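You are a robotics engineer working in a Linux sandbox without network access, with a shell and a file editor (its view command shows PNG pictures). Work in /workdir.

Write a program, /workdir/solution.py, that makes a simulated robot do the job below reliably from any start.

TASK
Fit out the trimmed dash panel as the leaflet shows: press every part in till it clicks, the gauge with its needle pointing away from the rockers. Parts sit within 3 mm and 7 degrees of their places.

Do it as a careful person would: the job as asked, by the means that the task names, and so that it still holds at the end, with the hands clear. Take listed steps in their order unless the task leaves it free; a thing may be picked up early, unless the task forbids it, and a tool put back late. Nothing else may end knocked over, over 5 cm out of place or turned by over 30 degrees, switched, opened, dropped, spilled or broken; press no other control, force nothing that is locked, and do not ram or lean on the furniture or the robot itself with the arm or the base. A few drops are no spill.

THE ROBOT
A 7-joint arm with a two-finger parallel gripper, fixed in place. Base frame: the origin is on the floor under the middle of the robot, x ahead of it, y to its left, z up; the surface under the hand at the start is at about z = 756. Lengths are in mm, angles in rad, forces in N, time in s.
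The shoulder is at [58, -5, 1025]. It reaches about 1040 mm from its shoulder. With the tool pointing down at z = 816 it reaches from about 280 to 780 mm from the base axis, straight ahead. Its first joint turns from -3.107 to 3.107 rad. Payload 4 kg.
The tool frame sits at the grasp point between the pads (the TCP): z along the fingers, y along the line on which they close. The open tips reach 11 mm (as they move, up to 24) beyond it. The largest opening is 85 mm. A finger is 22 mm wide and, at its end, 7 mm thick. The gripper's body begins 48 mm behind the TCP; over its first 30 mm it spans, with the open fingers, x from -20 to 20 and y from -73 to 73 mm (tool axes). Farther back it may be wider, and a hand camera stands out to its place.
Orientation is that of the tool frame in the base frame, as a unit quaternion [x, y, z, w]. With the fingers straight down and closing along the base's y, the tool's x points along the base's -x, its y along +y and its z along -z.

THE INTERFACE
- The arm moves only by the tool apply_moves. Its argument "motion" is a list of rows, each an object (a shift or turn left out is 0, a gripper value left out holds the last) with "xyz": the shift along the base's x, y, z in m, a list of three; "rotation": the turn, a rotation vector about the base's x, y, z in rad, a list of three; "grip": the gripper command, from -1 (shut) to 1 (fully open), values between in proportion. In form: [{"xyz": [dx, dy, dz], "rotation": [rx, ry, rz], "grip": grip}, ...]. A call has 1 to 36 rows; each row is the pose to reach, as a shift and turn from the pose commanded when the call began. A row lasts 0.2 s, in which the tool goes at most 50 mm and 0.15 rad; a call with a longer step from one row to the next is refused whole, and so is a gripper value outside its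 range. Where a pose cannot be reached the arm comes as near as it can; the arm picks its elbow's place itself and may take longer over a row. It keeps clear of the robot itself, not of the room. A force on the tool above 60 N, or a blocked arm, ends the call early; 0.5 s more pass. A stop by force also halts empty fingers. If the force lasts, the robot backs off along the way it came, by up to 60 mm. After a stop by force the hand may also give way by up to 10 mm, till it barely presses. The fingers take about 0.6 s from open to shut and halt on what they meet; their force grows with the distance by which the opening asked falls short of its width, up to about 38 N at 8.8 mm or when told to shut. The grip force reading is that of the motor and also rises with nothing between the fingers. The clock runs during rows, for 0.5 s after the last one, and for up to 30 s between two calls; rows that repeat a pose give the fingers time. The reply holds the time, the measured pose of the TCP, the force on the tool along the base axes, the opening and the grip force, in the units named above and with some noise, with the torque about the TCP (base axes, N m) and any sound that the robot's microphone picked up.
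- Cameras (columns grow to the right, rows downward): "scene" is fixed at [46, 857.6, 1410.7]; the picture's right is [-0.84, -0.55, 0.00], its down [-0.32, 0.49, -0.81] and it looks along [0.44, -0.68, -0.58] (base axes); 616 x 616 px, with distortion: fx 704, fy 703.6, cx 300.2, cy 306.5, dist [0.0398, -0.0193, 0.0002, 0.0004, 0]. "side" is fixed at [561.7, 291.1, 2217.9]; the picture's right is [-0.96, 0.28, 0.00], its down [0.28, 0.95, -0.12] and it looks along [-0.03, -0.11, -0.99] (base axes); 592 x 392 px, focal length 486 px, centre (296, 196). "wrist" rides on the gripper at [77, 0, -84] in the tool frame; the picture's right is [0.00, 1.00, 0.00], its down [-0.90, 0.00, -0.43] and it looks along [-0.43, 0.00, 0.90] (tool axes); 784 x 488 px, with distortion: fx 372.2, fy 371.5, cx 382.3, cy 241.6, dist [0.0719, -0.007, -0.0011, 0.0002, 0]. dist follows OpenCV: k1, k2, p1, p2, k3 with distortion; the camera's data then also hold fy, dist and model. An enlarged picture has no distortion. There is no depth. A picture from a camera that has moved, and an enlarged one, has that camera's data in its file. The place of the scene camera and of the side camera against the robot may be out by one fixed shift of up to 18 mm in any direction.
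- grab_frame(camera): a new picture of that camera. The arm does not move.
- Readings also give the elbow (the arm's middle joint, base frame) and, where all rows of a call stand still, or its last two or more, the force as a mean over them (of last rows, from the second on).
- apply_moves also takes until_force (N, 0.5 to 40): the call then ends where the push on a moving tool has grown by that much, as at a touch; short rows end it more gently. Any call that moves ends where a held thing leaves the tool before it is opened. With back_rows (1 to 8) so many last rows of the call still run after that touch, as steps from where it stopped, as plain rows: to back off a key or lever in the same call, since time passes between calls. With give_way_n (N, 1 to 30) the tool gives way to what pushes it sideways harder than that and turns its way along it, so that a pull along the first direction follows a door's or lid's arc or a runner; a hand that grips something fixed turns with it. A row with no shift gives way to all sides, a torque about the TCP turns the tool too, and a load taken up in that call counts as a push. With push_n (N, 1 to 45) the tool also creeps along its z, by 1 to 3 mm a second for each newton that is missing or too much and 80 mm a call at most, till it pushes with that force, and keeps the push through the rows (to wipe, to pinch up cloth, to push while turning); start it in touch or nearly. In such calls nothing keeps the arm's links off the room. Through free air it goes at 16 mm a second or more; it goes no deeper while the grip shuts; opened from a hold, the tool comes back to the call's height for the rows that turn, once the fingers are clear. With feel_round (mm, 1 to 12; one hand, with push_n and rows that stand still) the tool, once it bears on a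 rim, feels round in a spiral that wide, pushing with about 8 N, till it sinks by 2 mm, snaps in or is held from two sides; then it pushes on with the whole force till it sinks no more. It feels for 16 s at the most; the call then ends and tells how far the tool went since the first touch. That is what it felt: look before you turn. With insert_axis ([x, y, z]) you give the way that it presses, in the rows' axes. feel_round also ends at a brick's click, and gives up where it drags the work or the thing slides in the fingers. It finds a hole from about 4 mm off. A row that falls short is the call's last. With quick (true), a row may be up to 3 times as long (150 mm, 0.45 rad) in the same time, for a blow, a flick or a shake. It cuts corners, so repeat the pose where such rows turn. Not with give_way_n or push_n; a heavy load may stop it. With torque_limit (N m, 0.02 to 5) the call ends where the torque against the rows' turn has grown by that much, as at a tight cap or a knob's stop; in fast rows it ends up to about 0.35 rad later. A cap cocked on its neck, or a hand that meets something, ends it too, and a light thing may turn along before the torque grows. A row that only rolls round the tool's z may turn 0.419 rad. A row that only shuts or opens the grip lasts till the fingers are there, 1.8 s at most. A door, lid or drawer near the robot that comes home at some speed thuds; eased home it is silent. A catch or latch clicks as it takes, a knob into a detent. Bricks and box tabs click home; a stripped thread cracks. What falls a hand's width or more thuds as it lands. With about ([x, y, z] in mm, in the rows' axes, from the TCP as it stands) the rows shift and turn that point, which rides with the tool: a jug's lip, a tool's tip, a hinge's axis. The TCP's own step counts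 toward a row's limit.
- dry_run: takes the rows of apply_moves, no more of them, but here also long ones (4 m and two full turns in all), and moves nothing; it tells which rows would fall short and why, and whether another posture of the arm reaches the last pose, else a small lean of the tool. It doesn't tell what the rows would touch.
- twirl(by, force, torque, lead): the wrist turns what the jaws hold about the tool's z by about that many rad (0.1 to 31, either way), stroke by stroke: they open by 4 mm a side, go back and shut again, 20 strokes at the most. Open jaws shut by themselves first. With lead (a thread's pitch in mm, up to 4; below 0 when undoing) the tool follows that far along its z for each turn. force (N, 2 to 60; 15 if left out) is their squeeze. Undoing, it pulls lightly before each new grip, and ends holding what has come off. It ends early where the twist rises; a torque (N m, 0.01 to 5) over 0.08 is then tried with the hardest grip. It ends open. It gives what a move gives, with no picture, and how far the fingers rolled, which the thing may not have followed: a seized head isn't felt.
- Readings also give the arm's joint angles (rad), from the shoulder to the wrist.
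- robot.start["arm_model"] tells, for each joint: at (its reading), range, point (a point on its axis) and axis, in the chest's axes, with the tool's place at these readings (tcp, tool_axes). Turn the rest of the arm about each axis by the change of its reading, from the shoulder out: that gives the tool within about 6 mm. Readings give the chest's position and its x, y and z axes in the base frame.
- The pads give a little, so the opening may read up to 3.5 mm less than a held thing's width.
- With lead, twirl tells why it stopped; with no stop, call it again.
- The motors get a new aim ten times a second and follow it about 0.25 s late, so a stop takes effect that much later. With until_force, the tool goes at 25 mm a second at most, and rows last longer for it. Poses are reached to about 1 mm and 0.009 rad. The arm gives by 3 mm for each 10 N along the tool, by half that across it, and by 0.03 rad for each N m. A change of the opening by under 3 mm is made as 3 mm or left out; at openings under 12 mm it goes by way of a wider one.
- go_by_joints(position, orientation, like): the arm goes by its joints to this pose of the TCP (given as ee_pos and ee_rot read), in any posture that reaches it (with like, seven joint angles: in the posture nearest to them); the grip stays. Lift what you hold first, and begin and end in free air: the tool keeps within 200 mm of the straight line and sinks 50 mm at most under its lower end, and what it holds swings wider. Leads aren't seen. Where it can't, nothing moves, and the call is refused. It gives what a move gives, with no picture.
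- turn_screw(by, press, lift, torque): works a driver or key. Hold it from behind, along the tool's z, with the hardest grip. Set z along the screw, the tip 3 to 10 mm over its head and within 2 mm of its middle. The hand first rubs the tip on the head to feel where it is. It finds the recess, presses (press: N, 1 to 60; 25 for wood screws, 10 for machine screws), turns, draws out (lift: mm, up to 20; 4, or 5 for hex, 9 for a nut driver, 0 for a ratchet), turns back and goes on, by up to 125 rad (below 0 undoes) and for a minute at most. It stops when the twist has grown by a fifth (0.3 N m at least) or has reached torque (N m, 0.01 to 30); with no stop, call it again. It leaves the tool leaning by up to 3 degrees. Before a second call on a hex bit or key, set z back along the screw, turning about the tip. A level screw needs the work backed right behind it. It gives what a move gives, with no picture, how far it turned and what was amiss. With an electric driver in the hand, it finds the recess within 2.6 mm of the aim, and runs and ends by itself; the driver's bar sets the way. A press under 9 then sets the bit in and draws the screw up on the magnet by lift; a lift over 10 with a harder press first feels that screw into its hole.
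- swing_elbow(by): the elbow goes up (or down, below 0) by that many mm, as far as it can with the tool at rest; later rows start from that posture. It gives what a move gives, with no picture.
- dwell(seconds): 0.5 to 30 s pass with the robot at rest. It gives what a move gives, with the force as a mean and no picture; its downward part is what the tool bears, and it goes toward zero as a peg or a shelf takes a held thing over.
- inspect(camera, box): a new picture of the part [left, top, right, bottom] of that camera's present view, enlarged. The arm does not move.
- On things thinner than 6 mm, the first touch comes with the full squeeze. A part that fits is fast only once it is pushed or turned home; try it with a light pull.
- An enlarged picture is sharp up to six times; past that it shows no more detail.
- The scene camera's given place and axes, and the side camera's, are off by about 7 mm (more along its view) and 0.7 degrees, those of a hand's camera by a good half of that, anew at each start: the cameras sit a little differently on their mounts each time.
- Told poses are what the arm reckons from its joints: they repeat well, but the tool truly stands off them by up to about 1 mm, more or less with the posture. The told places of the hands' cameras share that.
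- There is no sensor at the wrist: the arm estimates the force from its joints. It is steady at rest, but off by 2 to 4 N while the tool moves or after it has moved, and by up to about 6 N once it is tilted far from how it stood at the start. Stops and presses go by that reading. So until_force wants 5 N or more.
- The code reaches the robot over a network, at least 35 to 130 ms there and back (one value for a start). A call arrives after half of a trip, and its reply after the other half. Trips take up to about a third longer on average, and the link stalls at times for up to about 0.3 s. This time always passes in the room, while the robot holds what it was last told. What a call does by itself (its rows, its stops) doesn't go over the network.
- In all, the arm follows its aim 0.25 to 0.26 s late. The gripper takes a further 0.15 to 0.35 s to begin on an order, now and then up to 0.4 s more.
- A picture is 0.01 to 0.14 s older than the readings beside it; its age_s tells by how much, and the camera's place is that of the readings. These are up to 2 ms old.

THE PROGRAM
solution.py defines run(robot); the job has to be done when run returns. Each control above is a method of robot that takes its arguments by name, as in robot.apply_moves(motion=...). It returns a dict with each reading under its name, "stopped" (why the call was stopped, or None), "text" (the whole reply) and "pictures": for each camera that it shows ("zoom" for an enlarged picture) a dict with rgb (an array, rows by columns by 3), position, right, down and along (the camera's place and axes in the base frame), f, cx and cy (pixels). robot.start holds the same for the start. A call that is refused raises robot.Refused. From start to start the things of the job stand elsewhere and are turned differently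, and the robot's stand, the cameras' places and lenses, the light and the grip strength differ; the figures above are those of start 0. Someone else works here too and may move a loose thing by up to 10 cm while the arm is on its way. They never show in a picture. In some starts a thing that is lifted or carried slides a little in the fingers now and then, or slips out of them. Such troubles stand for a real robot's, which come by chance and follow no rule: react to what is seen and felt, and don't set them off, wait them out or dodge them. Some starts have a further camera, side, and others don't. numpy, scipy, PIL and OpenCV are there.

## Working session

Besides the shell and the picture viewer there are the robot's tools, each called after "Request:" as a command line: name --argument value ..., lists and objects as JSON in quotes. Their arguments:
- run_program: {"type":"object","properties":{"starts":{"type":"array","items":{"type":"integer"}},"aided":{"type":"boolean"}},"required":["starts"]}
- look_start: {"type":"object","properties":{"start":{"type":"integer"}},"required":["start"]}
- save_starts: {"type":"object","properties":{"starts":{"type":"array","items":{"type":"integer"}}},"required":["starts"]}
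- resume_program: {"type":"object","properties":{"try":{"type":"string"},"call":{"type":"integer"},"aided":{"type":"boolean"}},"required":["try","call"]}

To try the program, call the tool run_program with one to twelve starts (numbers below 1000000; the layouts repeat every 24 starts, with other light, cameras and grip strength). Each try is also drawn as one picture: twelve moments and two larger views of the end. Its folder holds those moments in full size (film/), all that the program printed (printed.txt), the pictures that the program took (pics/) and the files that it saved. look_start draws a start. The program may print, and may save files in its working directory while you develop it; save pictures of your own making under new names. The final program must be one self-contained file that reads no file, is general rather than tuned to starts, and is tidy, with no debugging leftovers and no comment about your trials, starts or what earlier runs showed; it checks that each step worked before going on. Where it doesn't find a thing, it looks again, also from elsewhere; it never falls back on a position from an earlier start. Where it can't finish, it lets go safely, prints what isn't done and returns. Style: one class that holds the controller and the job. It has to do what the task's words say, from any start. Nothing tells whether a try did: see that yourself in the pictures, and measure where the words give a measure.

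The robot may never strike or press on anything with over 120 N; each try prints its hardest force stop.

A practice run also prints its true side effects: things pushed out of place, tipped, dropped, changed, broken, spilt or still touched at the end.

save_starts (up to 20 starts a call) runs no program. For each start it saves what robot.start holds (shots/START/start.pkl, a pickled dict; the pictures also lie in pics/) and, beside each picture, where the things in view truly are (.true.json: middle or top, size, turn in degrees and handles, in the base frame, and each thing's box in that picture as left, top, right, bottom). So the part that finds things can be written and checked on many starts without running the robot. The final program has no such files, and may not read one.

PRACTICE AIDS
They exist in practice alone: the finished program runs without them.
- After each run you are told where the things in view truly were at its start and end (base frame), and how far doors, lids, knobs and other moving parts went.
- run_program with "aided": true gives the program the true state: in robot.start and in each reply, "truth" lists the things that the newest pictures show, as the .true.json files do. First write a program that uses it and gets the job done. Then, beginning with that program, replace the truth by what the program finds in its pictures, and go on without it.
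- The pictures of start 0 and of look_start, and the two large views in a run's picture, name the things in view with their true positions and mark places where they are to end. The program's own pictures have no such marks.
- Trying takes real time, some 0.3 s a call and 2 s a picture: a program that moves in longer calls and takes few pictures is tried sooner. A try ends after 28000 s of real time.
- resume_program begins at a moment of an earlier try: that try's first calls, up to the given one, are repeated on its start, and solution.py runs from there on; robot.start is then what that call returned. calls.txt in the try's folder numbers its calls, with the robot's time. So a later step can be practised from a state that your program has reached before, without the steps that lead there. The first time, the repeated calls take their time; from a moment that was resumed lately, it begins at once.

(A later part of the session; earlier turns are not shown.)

```bash
cd /workdir && ls && wc -l src/*.py && cat src/p1.py
```

```text
a1.py
a2.py
a3.py
ba0.py
build.py
c1.py
c2.py
col.py
core.py
dv.py
ed.py
lib0.py
meas.py
mont.py
pics
refine.py
runs
shots
solution.py
src
start0
t1.py
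t2.py
t3.py
t4.py
t5.py
tmp
vis0.py
   23 src/dev.py
  322 src/p1.py
  254 src/p2.py
  190 src/p3.py
  238 src/p5.py
  378 src/p6.py
    7 src/x1.py
   29 src/x2.py
 1441 total
"""Fit out the dash panel: find each part, carry it to its hole and press it in till it clicks.

Lengths are in mm, angles in rad, forces in N. A pose is a 4 x 4 matrix. The panel's frame lies in
the middle of its face, x along the rows of holes and y from the rockers toward the vents. A part's
frame lies in the foot of its stem, z toward its head, y along a rocker or the gauge's needle.
"""
from types import SimpleNamespace

import cv2
import numpy as np
from numpy.linalg import inv, norm
from scipy.ndimage import maximum_filter1d
from scipy.optimize import least_squares
from scipy.spatial.transform import Rotation

# ---------------------------------------------------------------- the kit

COLOURS = {'red': -57, 'yellow': -19, 'green': 19, 'blue': 57}

# The leaflet's steps in their order: the part and its place on the panel.
STEPS = [('vent', -98, 40), ('vent', 98, 40), ('gauge', 0, 45),
         *[(f'{colour} lens', x, -8) for colour, x in COLOURS.items()],
         *[(f'{colour} rocker', x, -58) for colour, x in COLOURS.items()],
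         ('horn', -108, -18), ('port', 108, -18), ('grommet', -105, -63), ('grommet', 105, -63),
         *[('clip', x, y) for y in (78, -78) for x in (-143, 143)]]

# Each part's section from foot to top: radius (or half sizes), height, and the paint up to there.
SECTIONS = {
    'vent': [(23, 0, 'black'), (24, 1, 'black'), (24, 18, 'black'), (29, 18, 'black'),
             (29, 26, 'black'), (27.1, 28, 'black'), (21.5, 28, 'black'), (20.1, 27.2, 'black'),
             (18.5, 27.2, 'grey'), (15.1, 27.2, 'black'), (13.5, 27.2, 'grey'), (10.1, 27.2, 'black'),
             (8.5, 27.2, 'grey'), (3.3, 27.2, 'black'), (0, 27.2, 'grey')],
    'gauge': [(20, 0, 'black'), (21, 1, 'black'), (21, 22.8, 'black'), (26, 22.8, 'chrome'),
              (26, 29, 'chrome'), (24.5, 30.6, 'chrome'), (22.1, 31, 'chrome'), (2.6, 31, 'white'),
              (0, 31, 'black')],
    'horn': [(10, 0, 'black'), (11, 1, 'black'), (11, 17, 'black'), (15, 17, 'chrome'),
             (15, 23, 'chrome'), (14, 24, 'chrome'), (10.5, 24, 'chrome'), (10.5, 27.7, 'orange'),
             (9, 29, 'orange'), (0, 29, 'orange')],
    'port': [(11.5, 0, 'chrome'), (12.5, 1, 'chrome'), (12.5, 18, 'chrome'), (16, 18, 'white'),
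             (16, 26, 'white'), (15, 26.6, 'white'), (10.4, 27, 'white'), (0, 27, 'chrome')],
    'grommet': [(9, 0, 'black'), (10, 1, 'black'), (10, 10, 'black'), (14, 10, 'black'),
                (14, 16, 'black'), (12, 18, 'black'), (5, 18, 'black'), (0, 18, 'chrome')],
    'clip': [(2.5, 0, 'white'), (3.5, 1, 'white'), (3.5, 14, 'white'), (8, 14, 'white'),
             (8, 20.3, 'white'), (6.5, 22, 'white'), (0, 22, 'white')],
    **{f'{colour} lens': [(5, 0, 'black'), (6, 1, 'black'), (6, 14, 'black'), (9, 14, 'chrome'),
                          (9, 21.4, 'chrome'), (7.4, 22, 'chrome'), (7.3, 24.6, colour),
                          (4.5, 26, colour), (0, 26.5, colour)]
       for colour in COLOURS},
    **{f'{colour} rocker': [((8, 14.5), 0, 'black'), ((9, 15.5), 1, 'black'), ((9, 15.5), 18, 'black'),
                            ((11, 18), 18, 'black'), ((11, 18), 23.5, 'black'), ((10.7, 17.5), 24, 'black'),
                            ((8, 14), 24, 'black'), ((8, 14), 29.4, colour), ((7, 14), 30, colour),
                            (0, 30, colour)]
       for colour in COLOURS}}
STEM, HEAD = 3, 5       # the rings of a shape at which the stem and the head's wall end
ROCKER_SAG = 2.0        # of the middle of its cap
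HOLE_PLAY = 0.3
SHEET = 2.7

# How each paint looks against the table (see tones_of): its range of brightness, the ends of its
# line of tints, and how far a tint strays from the line.
PAINTS = {'table': [(-1.0, 0.3, (0.03, -0.03), (-0.06, 0.06), 0.045), (0.1, 0.4, (0, 0), (-0.1, 0.11), 0.04)],
          'jig': [(-4, 0.5, (0.05, 0), (0.18, -0.1), 0.07)],
          'black': [(-4, -0.1, (-0.15, 0.15), (-0.21, 0.22), 0.05), (-4, -0.75, (-0.2, 0.2), (0.1, -0.1), 0.3)],
          'grey': [(-0.25, 0.62, (-0.14, 0.13), (-0.21, 0.23), 0.045)],
          'white': [(0.45, 3, (-0.13, 0.11), (-0.21, 0.21), 0.05), (0, 0.5, (-0.1, 0.08), (-0.17, 0.16), 0.04)],
          'red': [(-4, 3, (0.25, 0.18), (1.3, 0.03), 0.1)],
          'orange': [(-4, 3, (0.3, -0.33), (0.52, -0.85), 0.1), (0.5, 3, (-0.03, 0.02), (0.2, -0.25), 0.05)],
          'yellow': [(-4, 3, (-0.1, -0.35), (0.05, -1.6), 0.1)],
          'green': [(-4, 3, (-0.47, 0), (-1.2, -0.43), 0.11)],
          'blue': [(-4, 3, (-0.4, 0.45), (-0.9, 1.1), 0.11)],
          'chrome': []}
PANEL_TONE = (0.52, -0.19, 0.2)

# The bench in the panel's frame: middle, half sizes, top and the paints that the thing shows.
TABLE_DEPTH = 50
TABLE = (0, 135, 645, 346, -TABLE_DEPTH)
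JIG_PAINTS = ('table', 'jig', 'orange', 'yellow', 'black', 'grey', 'white')
FIXTURES = [(313, -115, 92, 16, -34, ('table', 'black', 'grey', 'white')),
            (-311, -115, 90, 16, -34, ('table', 'black', 'grey', 'white')),
            (0, 0, 178, 113, -38, JIG_PAINTS),
            (0, 0, 96, 110, -24, JIG_PAINTS), (0, 0, 175, 50, -24, JIG_PAINTS),
            (0, 0, 160, 95, 0, JIG_PAINTS)]
LEAFLET_WIDTH, LEAFLET_DEPTH, LEAFLET_HEIGHT = 421, 150, 258
USUAL_PANEL_HEIGHT = 790
SURVEY = [(330, -70), (330, 170), (0, 10), (-330, 170), (-330, -70)]
FAR_SURVEY = [(-480, 20), (-400, 320), (0, 160), (400, 320), (480, 20), (0, -150)]

# ---------------------------------------------------------------- the robot

UPPER_ARM, FOREARM, WRIST_TO_TCP = 420.8, 314.3, 309.5
CAMERA_PLACE = np.array([76.9, 0, -84.7])
CAMERA_PITCH = 0.445
FULL_OPENING = 85.0
PUSH_STIFFNESS = 1.6    # N for each mm by which the tool is sent past a stop
UP = np.array([0.0, 0.0, 1.0])


# ---------------------------------------------------------------- poses

def pose(axes=np.eye(3), position=(0, 0, 0)):
    """The pose, or the array of poses, with these axes at this position."""
    axes, position = np.asarray(axes), np.asarray(position)
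    result = np.zeros(np.broadcast_shapes(axes.shape[:-2], position.shape[:-1]) + (4, 4))
    result[..., :3, :3], result[..., :3, 3], result[..., 3, 3] = axes, position, 1
    return result


def turn(vector):
    return Rotation.from_rotvec(vector).as_matrix()


def turn_between(first, second):
    """The rotation vector, in base axes, that takes the first pose's axes to the second's."""
    return Rotation.from_matrix(second[..., :3, :3] @ first[:3, :3].T).as_rotvec()


def level(position, yaw=0.0):
    return pose(turn(np.multiply.outer(yaw, UP)), position)


def shifted(frame, shift):
    return pose(frame[..., :3, :3], frame[..., :3, 3] + shift)


def carry(frame, points):
    """Points given in a frame, seen from outside it."""
    return np.asarray(points) @ np.swapaxes(frame[..., :3, :3], -1, -2) + (
        frame[..., None, :3, 3] if frame.ndim > 2 else frame[:3, 3])


def wrap(angle, period=2 * np.pi):
    return (angle + period / 2) % period - period / 2


def yaw_of(frame):
    return np.arctan2(frame[..., 1, 0], frame[..., 0, 0])


def unit(vectors):
    return vectors / np.maximum(norm(vectors, axis=-1, keepdims=True), 1e-9)


def grid(*ranges):
    """All combinations of the values given, one to a row."""
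    return np.stack(np.meshgrid(*ranges, indexing='ij'), -1).reshape(-1, len(ranges)).astype(float)


# ---------------------------------------------------------------- arm and hand

def tool_axes(heading, lean):
    """Tool axes with the camera's side toward heading; lean swings the fingers toward that side."""
    heading, lean = np.broadcast_arrays(heading, lean)
    ahead = np.stack([np.cos(heading), np.sin(heading), 0 * heading], -1)
    cos, sin = np.cos(lean)[..., None], np.sin(lean)[..., None]
    return np.stack([cos * ahead + sin * UP, np.cross(ahead, UP), sin * ahead - cos * UP], -1)


def tool_angles(tool):
    """Heading and lean of a tool pose."""
    return np.arctan2(tool[..., 0, 1], -tool[..., 1, 1]), np.arctan2(tool[..., 2, 0], -tool[..., 2, 2])


def arm_joints(tools, shoulder, slack=0.0):
    """Elbow-up joint angles for an array of tool poses, and whether each is comfortably in reach."""
    wrist = tools[:, :3, 3] - WRIST_TO_TCP * tools[:, :3, 2] - shoulder
    bend = (norm(wrist, axis=1) ** 2 - UPPER_ARM ** 2 - FOREARM ** 2) / (2 * UPPER_ARM * FOREARM)
    elbow = np.arccos(np.clip(bend, -1, 1))
    base = np.arctan2(wrist[:, 1], wrist[:, 0])
    lift = (np.arctan2(norm(wrist[:, :2], axis=1), wrist[:, 2])
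            - np.arctan2(FOREARM * np.sin(elbow), UPPER_ARM + FOREARM * np.cos(elbow)))
    forearm = Rotation.from_euler('ZY', np.c_[base, lift + elbow]).as_matrix()
    hand = np.swapaxes(forearm, 1, 2) @ tools[:, :3, :3] * [-1, -1, 1]
    twist = -np.arctan2(hand[:, 1, 2], hand[:, 0, 2])
    pitch = np.arccos(np.clip(hand[:, 2, 2], -1, 1))
    roll = -np.arctan2(hand[:, 2, 1], -hand[:, 2, 0])
    joints = np.c_[base, lift, 0 * base, elbow, twist, pitch, roll]
    lowest = np.array([-2.8, -2.0, -1, 0.35, -1.9, 0.27, -2.8]) - slack
    highest = np.array([2.8, 2.0, 1, 2.38, 1.9, 1.9, 2.8]) + slack
    return joints, ((joints > lowest) & (joints < highest)).all(1)


def tip_depth(opening):
    """How far the fingertips reach beyond the TCP: they swing on an arc."""
    return np.sqrt(57.49 ** 2 - (opening / 2 - 5.65) ** 2) - 33


def finger_pieces(opening):
    """Corners of the convex pieces of both fingers, in the tool's frame."""
    side, tip = opening / 2, tip_depth(opening)
    pieces = [grid((-11, 11), (side, side + 7), (tip, tip - 38)),
              grid((-7, 7), (side + 7, side + 14), (tip - 5, tip - 38)),
              np.r_[grid((-19, 19), (side - 2, side + 14), [tip - 36]),
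                    grid((-19, 19), [min(side, 20)], [-55]), grid((-10, 10), [73], [-55])]]
    return pieces + [piece * [1, -1, 1] for piece in pieces]


def hand_points(opening):
    """Points on the outside of the hand, in the tool's frame."""
    side, tip = opening / 2, tip_depth(opening)
    half = np.r_[grid(np.linspace(-11, 11, 5), (side, side + 7), tip - np.array([0, 8, 18])),
                 grid((-7, 0, 7), [side + 14], tip - np.array([5, 14, 24])),
                 grid((-19, 0, 19), (side, side + 22), [tip - 36]),
                 grid((-20, 0, 20), np.linspace(0, 73, 5), [-48]),
                 grid((64, 77, 90, 103), (0, 14), (-78, -110)),
                 grid((45, 85), (26, 52), (-125, -160)),
                 grid((-59, -47, -35), (0, 17), (-80, -125))]
    angle, depth = grid(np.arange(8) * np.pi / 4, (-85, -125, -170, -220, -280, -350)).T
    return np.r_[half, half * [1, -1, 1], np.c_[46 * np.cos(angle), 46 * np.sin(angle), depth]]


# ---------------------------------------------------------------- obstacles

def block(frame, x, y, half_x, half_y, top, rounding=0.0, slope=0.0):
    """An obstacle solid from the floor up to its top, given in a level frame; it may rise along y."""
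    return [*carry(frame, (x, y, top)), yaw_of(frame), half_x, half_y, rounding, slope]


def block_distances(points, blocks):
    """How far each point lies beside each block, and how far above it."""
    x, y, top, yaw, half_x, half_y, rounding, slope = np.asarray(blocks, np.float32).T
    points = np.asarray(points, np.float32)[..., None]
    dx, dy = points[..., 0, :] - x, points[..., 1, :] - y
    along, across = dx * np.cos(yaw) + dy * np.sin(yaw), dy * np.cos(yaw) - dx * np.sin(yaw)
    dx, dy = abs(along) - half_x, abs(across) - half_y
    beside = np.hypot(np.maximum(dx, 0), np.maximum(dy, 0)) + np.minimum(np.maximum(dx, dy), 0)
    return beside - rounding, (points[..., 2, :] - top - slope * across) / np.hypot(1, slope)


def ray_hits(eye, rays, obstacle, floor, margin):
    """Whether rays from an eye meet a block, a margin larger, above the floor."""
    x, y, top, yaw, half_x, half_y, _, slope = obstacle
    frame = level((x, y, top), yaw)
    normals = np.array([(1, 0, 0), (-1, 0, 0), (0, 1, 0), (0, -1, 0), (0, -slope, 1), (0, 0, -1)])
    limits = np.array([half_x, half_x, half_y, half_y, 0, top - floor - margin]) + margin
    enter, leave = np.zeros(rays.shape[:-1], np.float32), np.full(rays.shape[:-1], 1e9, np.float32)
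    for normal, room in zip(normals @ frame[:3, :3].T, limits - normals @ carry(inv(frame), eye)):
        rate = rays @ normal.astype(np.float32) + 1e-9
        enter = np.where(rate < 0, np.maximum(enter, room / rate), enter)
        leave = np.where(rate > 0, np.minimum(leave, room / rate), leave)
    return enter < leave


def leaflet_blocks(foot, half_width):
    """The leaflet on its stand, from a frame in the middle of its bottom edge."""
    half_depth, slope = LEAFLET_DEPTH / 2, LEAFLET_HEIGHT / LEAFLET_DEPTH
    return [block(foot, 0, half_depth, half_width, half_depth, LEAFLET_HEIGHT / 2, slope=slope),
            block(foot, 0, 3 * half_depth, half_width, half_depth, LEAFLET_HEIGHT / 2, slope=-slope)]


def clearance(tools, points, blocks):
    """The least distance from the points, carried by each tool pose, to any block."""
    return np.maximum(*block_distances(carry(tools, points), blocks)).min(axis=(-1, -2))


# ---------------------------------------------------------------- shapes

def outline(halves, square):
    """Corners of a level section with these half sizes."""
    if square:
        return np.array([(1, 0), (1, 1), (0, 1), (-1, 1), (-1, 0), (-1, -1), (0, -1), (1, -1)]) * halves
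    angles = np.arange(40) * np.pi / 20
    return np.c_[np.cos(angles), np.sin(angles)] * halves


def sample_lines(starts, ends, spacing):
    """Points along straight lines: their line's number, the points, the length each stands for."""
    lengths = norm(ends - starts, axis=1)
    counts = np.ceil(lengths / spacing).astype(int)
    line = np.repeat(np.arange(len(counts)), counts)
    share = np.concatenate([(np.arange(count) + 0.5) / count for count in counts if count])
    return line, starts[line] + share[:, None] * (ends - starts)[line], lengths[line] / counts[line]


def make_shape(kind):
    """A part's mesh of rings, and points along all its edges with the faces on either side."""
    section, square = [(0, 0, None)] + SECTIONS[kind], 'rocker' in kind
    halves = np.array([np.broadcast_to(row[0], 2) for row in section], float)
    heights = np.array([row[1] for row in section], float)
    paints = np.array([row[2] for row in section[1:]])
    rings = np.array([np.insert(outline(half, square), 2, z, axis=1) for half, z in zip(halves, heights)])
    if square:
        rings[-3:, :, 2] -= ROCKER_SAG * (rings[-3:, :, 1] == 0)
    following = np.roll(rings, -1, axis=1)
    normals = unit(np.cross(following[1:] - rings[:-1], rings[1:] - following[:-1]))
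    faces = np.arange(normals[..., 0].size).reshape(normals.shape[:2])
    starts = np.r_[rings[1:-1], rings[:-1]].reshape(-1, 3)
    ends = np.r_[following[1:-1], rings[1:]].reshape(-1, 3)
    sides = np.c_[np.r_[faces[:-1], faces].ravel(), np.r_[faces[1:], np.roll(faces, 1, 1)].ravel()]
    line, points, lengths = sample_lines(starts, ends, 2.5)
    sides = sides[line]
    return SimpleNamespace(
        kind=kind, square=square, halves=halves, heights=heights, paints=paints, rings=rings,
        corners=rings.reshape(-1, 3), stem_length=heights[STEM], height=heights.max(),
        waist=np.array([0, 0, (heights[STEM] + heights[HEAD]) / 2]),
        points=points, tangents=unit(ends - starts)[line], lengths=lengths,
        normals=normals.reshape(-1, 3)[sides], sides=paints[sides // faces.shape[1]])


SHAPES = {kind: make_shape(kind) for kind in SECTIONS}


def inside(shape, points):
    """Whether points, given in a part's frame, lie within the part."""
    x, y, z = np.moveaxis(points, -1, 0)
    heights = np.minimum(shape.heights, shape.heights[-1] - ROCKER_SAG * shape.square)
    half_x, half_y = (np.interp(z, heights, half, left=0, right=0) - 0.1 for half in shape.halves.T)
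    return (abs(x) < half_x) & (abs(y) < half_y) if shape.square else np.hypot(x, y) < half_x


def part_block(part):
    """The obstacle that a part makes."""
    shape = SHAPES[part.kind]
    corners = carry(part.pose, shape.corners)
    if abs(part.pose[2, 2]) > 0.95 and not shape.square:
        middle = carry(part.pose, shape.waist)
        return block(level(middle), 0, 0, 0, 0, corners[:, 2].max() - middle[2], shape.halves[HEAD, 0])
    axis = part.pose[:3, 0 if abs(part.pose[2, 2]) > 0.95 else 2]
    frame = level(part.pose[:3, 3], np.arctan2(axis[1], axis[0]))
    corners = carry(inv(frame), corners)
    low, high = corners.min(0), corners.max(0)
    return block(frame, *(low + high)[:2] / 2, *(high - low)[:2] / 2, high[2])
```

```bash
cd /workdir && cat src/p2.py
```

```text
# ---------------------------------------------------------------- pictures

def make_view(picture, camera=None):
    """A picture with its camera's model; the pose is the one told unless another is given."""
    if camera is None:
        axes = np.column_stack([picture['right'], picture['down'], picture['along']])
        camera = pose(Rotation.from_matrix(axes).as_matrix(), picture['position'])
    return SimpleNamespace(
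        camera=camera, rgb=picture['rgb'].astype(np.float32),
        size=np.array(picture['rgb'].shape[1::-1]), cover=np.zeros(picture['rgb'].shape[:2], np.uint8),
        focal=np.array([picture['f'], picture.get('fy', picture['f'])]),
        centre=np.array([picture['cx'], picture['cy']]), lens=picture.get('dist', np.zeros(5)))


def distort(view, flat):
    k1, k2, p1, p2, k3 = view.lens
    x, y = flat[..., 0], flat[..., 1]
    square = np.minimum(x * x + y * y, 3.0)
    gain = 1 + square * (k1 + square * (k2 + square * k3))
    return np.stack([x * gain + 2 * p1 * x * y + p2 * (square + 2 * x * x),
                     y * gain + p1 * (square + 2 * y * y) + 2 * p2 * x * y], -1)


def project(view, points):
    """The pixels at which points are seen."""
    local = carry(inv(view.camera), points)
    flat = local[..., :2] / np.maximum(local[..., 2:], 1.0)
    return distort(view, flat) * view.focal + view.centre


def rays_of(view, pixels):
    flat = wanted = (np.asarray(pixels) - view.centre) / view.focal
    for _ in range(6):
        flat = flat + 0.9 * (wanted - distort(view, flat))
    return np.insert(flat, 2, 1, axis=-1) @ view.camera[:3, :3].T


def at_height(view, rays, height):
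    """The points at which rays from the camera come down to this height."""
    return view.camera[:3, 3] + rays * (height - view.camera[2, 3]) / np.minimum(rays[..., 2:], -0.05)


def scale_at(view, point):
    """Pixels to a mm at a point."""
    return view.focal[0] / max(carry(inv(view.camera), point)[2], 1.0)


def sample(image, pixels, outside=0.0):
    """An image's values at a two-dimensional array of pixels."""
    return cv2.remap(image, pixels.astype(np.float32), None, cv2.INTER_LINEAR,
                     borderMode=cv2.BORDER_CONSTANT, borderValue=[outside] * 4)


def in_sight(view, points):
    """Whether points lie within the picture and are not covered."""
    return sample(view.cover, project(view, points)[None], outside=255)[0] == 0


def fill(image, pixels, value, margin=0):
    """Paint the convex hull of some pixels, widened by a margin."""
    hull = cv2.convexHull(np.round(np.clip(pixels.reshape(-1, 2), -4e3, 4e3) * 8).astype(np.int32))
    cv2.fillConvexPoly(image, hull, value, shift=3)
    if margin:
        cv2.polylines(image, [hull], True, value, 2 * int(np.ceil(margin)), shift=3)


def cover_part(view, shape, frame):
    """Mark what a part hides."""
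    rings = project(view, carry(frame, shape.rings))
    for piece in (rings[:STEM + 1], rings[STEM + 1:]):
        fill(view.cover, piece, 255, scale_at(view, frame[:3, 3]))


def plan_points(frame, half_x, half_y, step):
    """A raster of points in a frame's level plane, with rows along its x."""
    y, x = np.mgrid[-(half_y // step):half_y // step + 1, -(half_x // step):half_x // step + 1] * step
    return carry(frame, np.dstack([x, y, 0 * x]))


def best_match(image, points, templates):
    """Score, point and key of the best match of any of the templates in a plan view."""
    matches = []
    for key, template in templates:
        scores = cv2.filter2D(image, -1, template.astype(np.float32), borderType=cv2.BORDER_REPLICATE)
        matches.append((scores.max(), points.reshape(-1, 3)[scores.argmax()], key))
    return max(matches, key=lambda match: match[0])


# ---------------------------------------------------------------- fitting edges

def part_edges(shape, eye):
    """The edges of a part that show from an eye in its frame: points, tangents and weights."""
    sight = eye - shape.points
    facing = np.einsum('nsk,nk->ns', shape.normals, sight) > 0
    crease = np.einsum('nk,nk->n', shape.normals[:, 0], shape.normals[:, 1]) < 0.9
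    border = shape.sides[:, 0] != shape.sides[:, 1]
    rim = facing[:, 0] != facing[:, 1]
    shown = np.flatnonzero(rim | facing.all(1) & (crease | border))
    rays = shape.points[shown, None] + unit(sight[shown, None]) * np.arange(1, 40, 1.5)[:, None]
    shown = shown[~inside(shape, rays).any(1)]
    weights = shape.lengths * np.where(rim | border, 1.0, 0.5)
    return shape.points[shown], shape.tangents[shown], weights[shown]


def hole_corners(step):
    kind, *place = step
    corners = outline(SHAPES[kind].halves[STEM] + HOLE_PLAY, SHAPES[kind].square) + place
    return np.insert(corners, 2, 0, axis=1)


def hole_edges(steps, eye):
    """The edges of the holes for these steps that show from an eye in the panel's frame."""
    edges = []
    for corners in map(hole_corners, steps):
        ends = np.roll(corners, -1, axis=0)
        line, points, lengths = sample_lines(corners, ends, 3.0)
        tangents = unit(ends - corners)[line]
        far = np.sum(np.cross(UP, tangents) * (eye - points), axis=1) > 0
        edges += [(points, tangents, lengths * np.where(far, 0.3, 1)),
                  (points[far] - SHEET * UP, tangents[far], lengths[far])]
    return [np.concatenate(column) for column in zip(*edges)]


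def edge_profiles(view, pixels, normals, reach, step):
    """How marked an edge is at each offset along the normals; only the ridges are kept."""
    offsets = np.arange(-int(reach / step) - 2, int(reach / step) + 3) * step
    lines = pixels[:, None] + offsets[:, None] * normals[:, None]
    aside = normals[:, None, ::-1] * [-1, 1] * max(1.0, 1.5 * step)
    rgb = sum(sample(view.rgb, lines + k * aside, np.nan) for k in (-1, 0, 1)) / 3
    change = np.nan_to_num(norm(rgb[:, 4:] + rgb[:, 3:-1] - rgb[:, 1:-3] - rgb[:, :-4], axis=2))
    faint = 0.2 * np.nan_to_num(rgb[:, 2:-2].mean(2)) + 3
    ridges = (change == maximum_filter1d(change, 5, axis=1)) * change ** 2 / (change ** 2 + faint ** 2)
    return offsets[2:-2], ridges


def search_edges(offsets, ridges, weights, slopes, settled, tolerance):
    """The change within the freedoms that lays the most edges on ridges: a narrowing random search."""
    random = np.random.default_rng(0)
    rows = np.arange(len(ridges))
    tries = random.normal(0, 1.2, (3000, slopes.shape[1])) - settled
    tries[0] = 0
    for width, spread in ((2.5, 0.25), (1.5, 0.08), (1.0, 0)):
        bell = np.exp(-0.5 * ((offsets[:, None] - offsets) / (width * tolerance)) ** 2)
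        near = np.minimum(ridges @ bell, maximum_filter1d(ridges, 1 + 2 * int(
            width * tolerance / (offsets[1] - offsets[0]) * 1.5), axis=1))
        index = np.round((tries @ slopes.T - offsets[0]) / (offsets[1] - offsets[0])).astype(int)
        scores = near[rows, index.clip(0, len(offsets) - 1)] @ weights
        best = tries[np.argsort(0.006 * ((tries + settled) ** 2).sum(1) - scores)[:80]]
        tries = np.r_[best, np.repeat(best, 20, 0) + random.normal(0, spread, (1600, best.shape[1]))]
    return best[0]


def fit_edges(view, frame, edges, freedoms, pivot=(0, 0, 0), covered=True):
    """Move a model till its edges lie on the picture's; returns its pose and the share that does.

    edges(eye) gives the model's edges. Each freedom is a shift and a turn about the pivot, in base
    axes and as large as is likely.
    """
    start, freedoms = frame, np.array(freedoms, float)
    middle = carry(frame, pivot)
    settled, share = np.zeros(len(freedoms)), 0.0
    for stage in range(4):
        points, tangents, weights = edges(carry(inv(frame), view.camera[:3, 3]))
        points, tangents = carry(frame, points), tangents @ frame[:3, :3].T
        if covered:
            seen = in_sight(view, points)
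            points, tangents, weights = points[seen], tangents[seen], weights[seen]
        if len(points) < 12:
            return start, 0.0
        pixels, weights = project(view, points), weights / weights.sum()
        normals = unit(project(view, points + 0.1 * tangents) - pixels)[:, ::-1] * [-1, 1]
        moves = freedoms[:, None, :3] + np.cross(freedoms[:, None, 3:], points - carry(frame, pivot))
        slopes = 100 * ((project(view, points + moves / 100) - pixels) * normals).sum(2).T
        tolerance = max(0.8, 0.22 * scale_at(view, points.mean(0)))
        reach = 5 * tolerance + (3, 1, 0, 0)[stage] * norm(slopes, axis=1).max()
        offsets, ridges = edge_profiles(view, pixels, normals, reach, 0.55 * tolerance)
        change = np.zeros(len(freedoms))
        if stage < 2:
            change = search_edges(offsets, ridges, weights, slopes, settled, tolerance)
        for _ in range(8):
            pull = ridges * np.exp(-0.5 * ((offsets - (slopes @ change)[:, None]) / tolerance) ** 2)
            found = pull @ offsets / (pull.sum(1) + 1e-9)
            trust = 25 * weights * np.minimum(pull.sum(1), 1) / tolerance ** 2
            change = np.linalg.solve(slopes.T * trust @ slopes + np.eye(len(change)),
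                                     slopes.T @ (trust * found) - settled)
        settled, share = settled + change, weights @ np.minimum(pull.sum(1), 1)
        move = settled @ freedoms
        frame = pose(turn(move[3:]), middle + move[:3]) @ shifted(start, -middle)
    return frame, share


def fit_part(view, shape, frame, freedoms, covered=True):
    return fit_edges(view, frame, lambda eye: part_edges(shape, eye), freedoms, shape.waist, covered)


def fit_holes(view, panel, steps, freedoms):
    return fit_edges(view, panel, lambda eye: hole_edges(steps, eye), freedoms)


def shift_along(axis, size):
    return np.r_[np.multiply(axis, size), 0, 0, 0]


def turn_about(axis, size):
    return np.r_[0, 0, 0, np.multiply(axis, size)]


# ---------------------------------------------------------------- finding the panel

def panel_template(yaw, step):
    """A plan view of the panel: a pale face with dark holes and a dark surround."""
    points = plan_points(level((0, 0, 0), -yaw), 200, 200, step)
    x, y = abs(points[..., 0]), abs(points[..., 1])
    face, holes = (x < 160) & (y < 95), np.zeros(x.shape, bool)
    for kind, *place in STEPS:
        holes |= inside(SHAPES[kind], points - (*place, -5))
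    surround = (x < 172) & (y < 107) & ~face
    return sum(weight * region / region.sum()
               for weight, region in ((1, face & ~holes), (-0.7, holes), (-0.3, surround)))


def match_panel(view, middle, reach, yaws, step):
    """Score and pose of the best match of the panel within reach of a point."""
    points = plan_points(level(middle), reach + 200, reach + 200, step)
    pixels = project(view, points)
    image, seen = np.log(sample(view.rgb[..., 2], pixels) + 12), sample(view.cover, pixels, 255) == 0
    if not seen.any():
        return 0.0, level(middle)
    image[~seen] = image[seen].mean()
    score, point, yaw = best_match(image, points, ((yaw, panel_template(yaw, step)) for yaw in yaws))
    return score, level(point, yaw)


def solve_mount(sightings, panel, mount, height=None):
    """The panel's pose and the camera's pose on the hand that agree with all sightings of the panel."""
    holes = np.array([(x, y, 0) for _, x, y in STEPS])

    def poses(values):
        return (level(panel[:3, 3] + values[:3], yaw_of(panel) + values[3] / 100),
                mount @ pose(turn(values[7:] / 300), values[4:7]))

    def errors(values):
        true_panel, true_mount = poses(values)
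        terms = [values[4:] / 5, [] if height is None else [10 * (true_panel[2, 3] - height)]]
        for view, seen_panel in sightings:
            seen = holes[in_sight(view, carry(seen_panel, holes))]
            measured = carry(inv(view.camera) @ seen_panel, seen)
            expected = carry(inv(view.tool @ true_mount) @ true_panel, seen)
            terms.append((expected * measured[:, 2:] / expected[:, 2:] - measured).ravel())
        return np.concatenate(terms)

    return poses(least_squares(errors, np.zeros(10)).x)
```

```bash
cd /workdir && cat src/p3.py
```

```text
# ---------------------------------------------------------------- finding parts

def tones_of(rgb):
    """Brightness, redness and blueness, all as logarithms."""
    red, green, blue = np.moveaxis(np.log(rgb + 12), -1, 0)
    return np.stack([(red + green + blue) / 3, red - green, blue - green], -1)


def sketch(view, shape, frame, corner, step, size):
    """A small picture of a part that holds each cell's paint by its number, or -1."""
    cells = (project(view, carry(frame, shape.rings[:, ::1 if shape.square else 2])) - corner) / step
    bands = np.arange(len(shape.paints))
    from_above = carry(inv(frame), view.camera[:3, 3])[2] > shape.waist[2]
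    image = np.full((3 * size, 3 * size), -1, np.int16)
    for band in bands if from_above else bands[::-1]:
        fill(image, 3 * cells[band:band + 2], list(PAINTS).index(shape.paints[band]))
    return image[::3, ::3]


def likeness(tones, paint):
    """How well tones, taken against the table's, agree with a paint: 0 to 1."""
    brightness, redness, blueness = np.moveaxis(tones, -1, 0)
    result = np.zeros(brightness.shape, np.float32)
    for darkest, brightest, first, last, spread in PAINTS[paint]:
        red, blue = redness - first[0], blueness - first[1]
        run_red, run_blue = last[0] - first[0], last[1] - first[1]
        along = np.clip((red * run_red + blue * run_blue) / (run_red ** 2 + run_blue ** 2), 0, 1)
        tint = ((red - along * run_red) ** 2 + (blue - along * run_blue) ** 2) / spread ** 2
        light = (brightness - np.clip(brightness, darkest, brightest)) ** 2 / 0.1 ** 2
        result = np.maximum(result, np.exp(-0.5 * (tint + light)))
    return result


def weigh_paints(view, panel, leaflet):
    """Store in the view what the bare bench would show, and how far each pixel speaks for each paint."""
    pixels = np.dstack(np.meshgrid(*(np.arange(0.5, side, 2) for side in view.size)))
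    rays, table = rays_of(view, pixels).astype(np.float32), panel[2, 3] - TABLE_DEPTH

    def within(obstacle):
        return block_distances(at_height(view, rays, obstacle[2]), [obstacle])[0][..., 0] < 0

    def meets(obstacle):
        return ray_hits(view.camera[:3, 3], rays, obstacle, table, 2.5)

    layers = [(True, table, ('table', 'black', 'grey')), (within(block(panel, *TABLE)), table, ('table',))]
    layers += [(meets(obstacle), table, tuple(PAINTS)) for obstacle in leaflet]
    layers += [(meets(block(panel, *row[:5])), panel[2, 3] + row[4], row[5]) for row in FIXTURES]
    layers += [(within(block(panel, 0, 0, 140, 75, 0, 17)), panel[2, 3], ('grey',))]
    layers += [(False, panel[2, 3], ('table', 'jig', 'black', 'grey'))]
    backdrop = np.zeros(rays.shape[:2], np.uint8)
    for number, (region, _, _) in enumerate(layers):
        backdrop[region] = number
    backdrop = cv2.resize(backdrop, view.size.tolist(), interpolation=cv2.INTER_NEAREST)
    for step in STEPS:
        hole = project(view, carry(panel, hole_corners(step)))
        fill(backdrop, hole, len(layers) - 1, scale_at(view, panel[:3, 3]))
    tones, free = tones_of(cv2.GaussianBlur(view.rgb, (0, 0), 0.7)), view.cover == 0
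    on_table, on_face = free & (backdrop == 1), free & (backdrop == len(layers) - 2)
    if on_table.sum() > 0.3 * on_face.sum():
        tones -= np.median(tones[on_table], 0)
    elif on_face.any():
        tones -= np.median(tones[on_face], 0) - PANEL_TONE
    likes = {paint: likeness(tones, paint) for paint in PAINTS}
    view.bare = np.choose(backdrop, [np.max([likes[paint] for paint in paints], 0) for _, _, paints in layers])
    view.evidence = {paint: free * (like - view.bare - 0.3 * (1 - np.maximum(like, view.bare)))
                     for paint, like in likes.items() if paint not in ('table', 'jig', 'chrome')}
    view.support = np.array([height for _, height, _ in layers], np.float32)[backdrop]
    view.table_like = likes['table']


def match_leaflet(views, panel):
    """Score and pose of the leaflet's bottom edge: where the table ends behind the panel."""
    points = plan_points(panel @ level((0, 250, -TABLE_DEPTH)), 620, 150, 4)
    image = sum(sample((1 - 2 * view.table_like) * (view.cover == 0) * (view.support < panel[2, 3]),
                       project(view, points)) for view in views)
    templates = []
    for yaw in np.radians(np.arange(-21, 22, 1.5)):
        x, y, _ = np.moveaxis(plan_points(level((0, 0, 0), -yaw), 260, 130, 4), -1, 0)
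        sheet = (abs(x) < LEAFLET_WIDTH / 2) & (y > 0) & (y < 30)
        around = (abs(x) < LEAFLET_WIDTH / 2 + 30) & (abs(y) < 30) & ~sheet
        templates.append((yaw, sheet / sheet.sum() - around / around.sum()))
    score, point, yaw = best_match(np.pad(np.clip(image, -1, 1)[1:-1], ((1, 1), (0, 0))), points, templates)
    return score, level(point, yaw_of(panel) + yaw)


def rest_poses(shape, tipped):
    """The poses in which a part can rest on the plane z = 0, with its waist over the origin."""
    spins = np.radians(np.arange(0, 180, 15)) if shape.square else [0.0]
    turns = [turn(spin * UP) for spin in spins]
    if tipped:
        droop = 0.6 * (shape.halves[HEAD, 0] - shape.halves[STEM, 0]) / shape.stem_length
        turns += [axes @ turn([np.pi, 0, 0]) for axes in turns]
        turns += [turn(heading * UP) @ turn([0, np.pi / 2 - droop, 0]) @ turn(side * UP)
                  for heading in np.radians(np.arange(0, 360, 20))
                  for side in (0, np.pi / 2)[:1 + shape.square]]
    return [pose(axes, (*-(axes @ shape.waist)[:2], -(shape.corners @ axes[2]).min())) for axes in turns]


def explain_blob(view, blob, kinds, tipped):
    """Parts that could make a blob of pixels, the likeliest first."""
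    rows, columns = np.nonzero(blob)
    middle = np.array([columns.mean(), rows.mean()])
    support = np.median(view.support[blob])
    place = at_height(view, rays_of(view, middle), support + 18)
    step = max(1.0, 1.2 * scale_at(view, place))
    cell = step / scale_at(view, place)
    half = int(max(np.ptp(rows), np.ptp(columns)) / 2 / step + 30 / cell)
    pixels = middle + step * np.dstack(np.meshgrid(*[np.arange(-half, half + 1)] * 2))
    evidence = {paint: sample(image, pixels) for paint, image in view.evidence.items()}
    free = (sample(view.cover, pixels, 255) == 0).astype(np.float32)
    near = cv2.dilate(sample(blob.astype(np.uint8), pixels), np.ones((9, 9))) > 0
    shown = {paint for paint, image in evidence.items() if np.sum(image[near] > 0.4) * cell ** 2 > 12}
    guesses = []
    for shape in (SHAPES[kind] for kind in kinds):
        reach = int(1.35 * norm(shape.corners - shape.waist, axis=1).max() / cell)
        for rest in rest_poses(shape, tipped):
            if shape.paints[-2] not in shown and (rest[2, 2] > -0.9 or not shown & set(shape.paints[:HEAD])):
                continue
            frame = shifted(rest, (*place[:2], support))
            waist = carry(frame, shape.waist)
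            image = sketch(view, shape, frame, project(view, waist) - reach * step, step, 2 * reach + 1)
            masks = {paint: (image == number).astype(np.float32) for number, paint in enumerate(PAINTS)
                     if paint in evidence and paint in shape.paints}
            scores = near * sum(cv2.filter2D(evidence[paint], -1, mask, borderType=cv2.BORDER_CONSTANT)
                                for paint, mask in masks.items())
            best, area = np.unravel_index(scores.argmax(), scores.shape), sum(masks.values())
            seen = cv2.filter2D(free, -1, area, borderType=cv2.BORDER_CONSTANT)[best]
            guesses.append(SimpleNamespace(
                kind=shape.kind, support=support, quality=scores[best] / max(seen, 1), seen=seen / area.sum(),
                score=scores[best] * cell ** 2 * (1 if rest[2, 2] > 0.9 else 0.93),
                pose=shifted(frame, at_height(view, rays_of(view, pixels[best]), waist[2]) - waist)))
    return sorted(guesses, key=lambda guess: -guess.score)


def find_parts(view, kinds, tipped):
    """The parts in a weighed view, each with its rivals for the same pixels."""
    strange = np.max(list(view.evidence.values()), 0) > 0.5
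    strange = cv2.morphologyEx(strange.astype(np.uint8), cv2.MORPH_OPEN, np.ones((3, 3)))
    parts = []
    for _ in range(40):
        count, labels = cv2.connectedComponents(cv2.dilate(strange, np.ones((7, 7))))
        sizes = np.bincount(labels[strange > 0], minlength=count)
        blob = (labels == sizes.argmax()) & (strange > 0)
        if sizes.max() < max(20, 25 * (view.focal[0] / (view.camera[2, 3] - view.support.min())) ** 2):
            break
        guesses = explain_blob(view, blob, kinds, tipped)
        if guesses and guesses[0].quality > 0.25 and guesses[0].score > 25:
            part = guesses[0]
            part.rivals = guesses[1:]
            parts.append(part)
            corners = carry(part.pose, SHAPES[part.kind].corners)
            fill(strange, project(view, corners), 0, 3 * scale_at(view, corners[0]))
            if strange[blob].sum() < 0.9 * sizes.max():
                continue
        strange[blob] = 0
    return parts


def measure_part(view, part):
    """A found part, or that of its rivals whose edges fit best, with its pose made exact."""
    fits = []
    for guess in [part] + part.rivals:
        known = [fit for fit in fits if fit.kind == guess.kind and fit.pose[:3, 2] @ guess.pose[:3, 2] > 0.97]
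        if len(fits) == 10 or guess.score < 0.7 * part.score or len(known) > SHAPES[guess.kind].square:
            continue
        shape, axis = SHAPES[guess.kind], guess.pose[:3, 2]
        freedoms = [shift_along((1, 0, 0), 2), shift_along((0, 1, 0), 2), shift_along(UP, 0.3)]
        if abs(axis[2]) < 0.9:
            freedoms += [turn_about(UP, 0.17), turn_about(unit(np.cross(UP, axis)), 0.12)]
        elif shape.square:
            freedoms += [turn_about(UP, 0.12)]
        frame, share = fit_part(view, shape, guess.pose, freedoms)
        sight = carry(frame, shape.waist) - view.camera[:3, 3]
        frame = shifted(frame, sight * (guess.support - carry(frame, shape.corners)[:, 2].min()) / sight[2])
        fits.append(SimpleNamespace(**{**vars(guess), 'pose': with_needle(view, shape, frame), 'share': share}))
    return max(fits, key=lambda fit: fit.share + 0.5 * fit.score / part.score)


def with_needle(view, shape, frame):
    """A gauge's pose turned so that its y runs along the needle, where that shows."""
    if shape.kind != 'gauge' or carry(inv(frame), view.camera[:3, 3])[2] < shape.height + 10:
        return frame
    angles, radii = np.meshgrid(np.radians(np.arange(360)), np.arange(5, 15.0))
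    dial = np.dstack([-radii * np.sin(angles), radii * np.cos(angles), 0 * radii + shape.height + 0.3])
    red, _, blue = np.moveaxis(sample(view.rgb, project(view, carry(frame, dial))), -1, 0)
    orange = (red - blue).mean(0)
    pull = np.maximum(orange - (orange.max() + np.median(orange)) / 2, 0) @ np.exp(1j * angles[0])
    return frame @ level((0, 0, 0), np.angle(pull))
```

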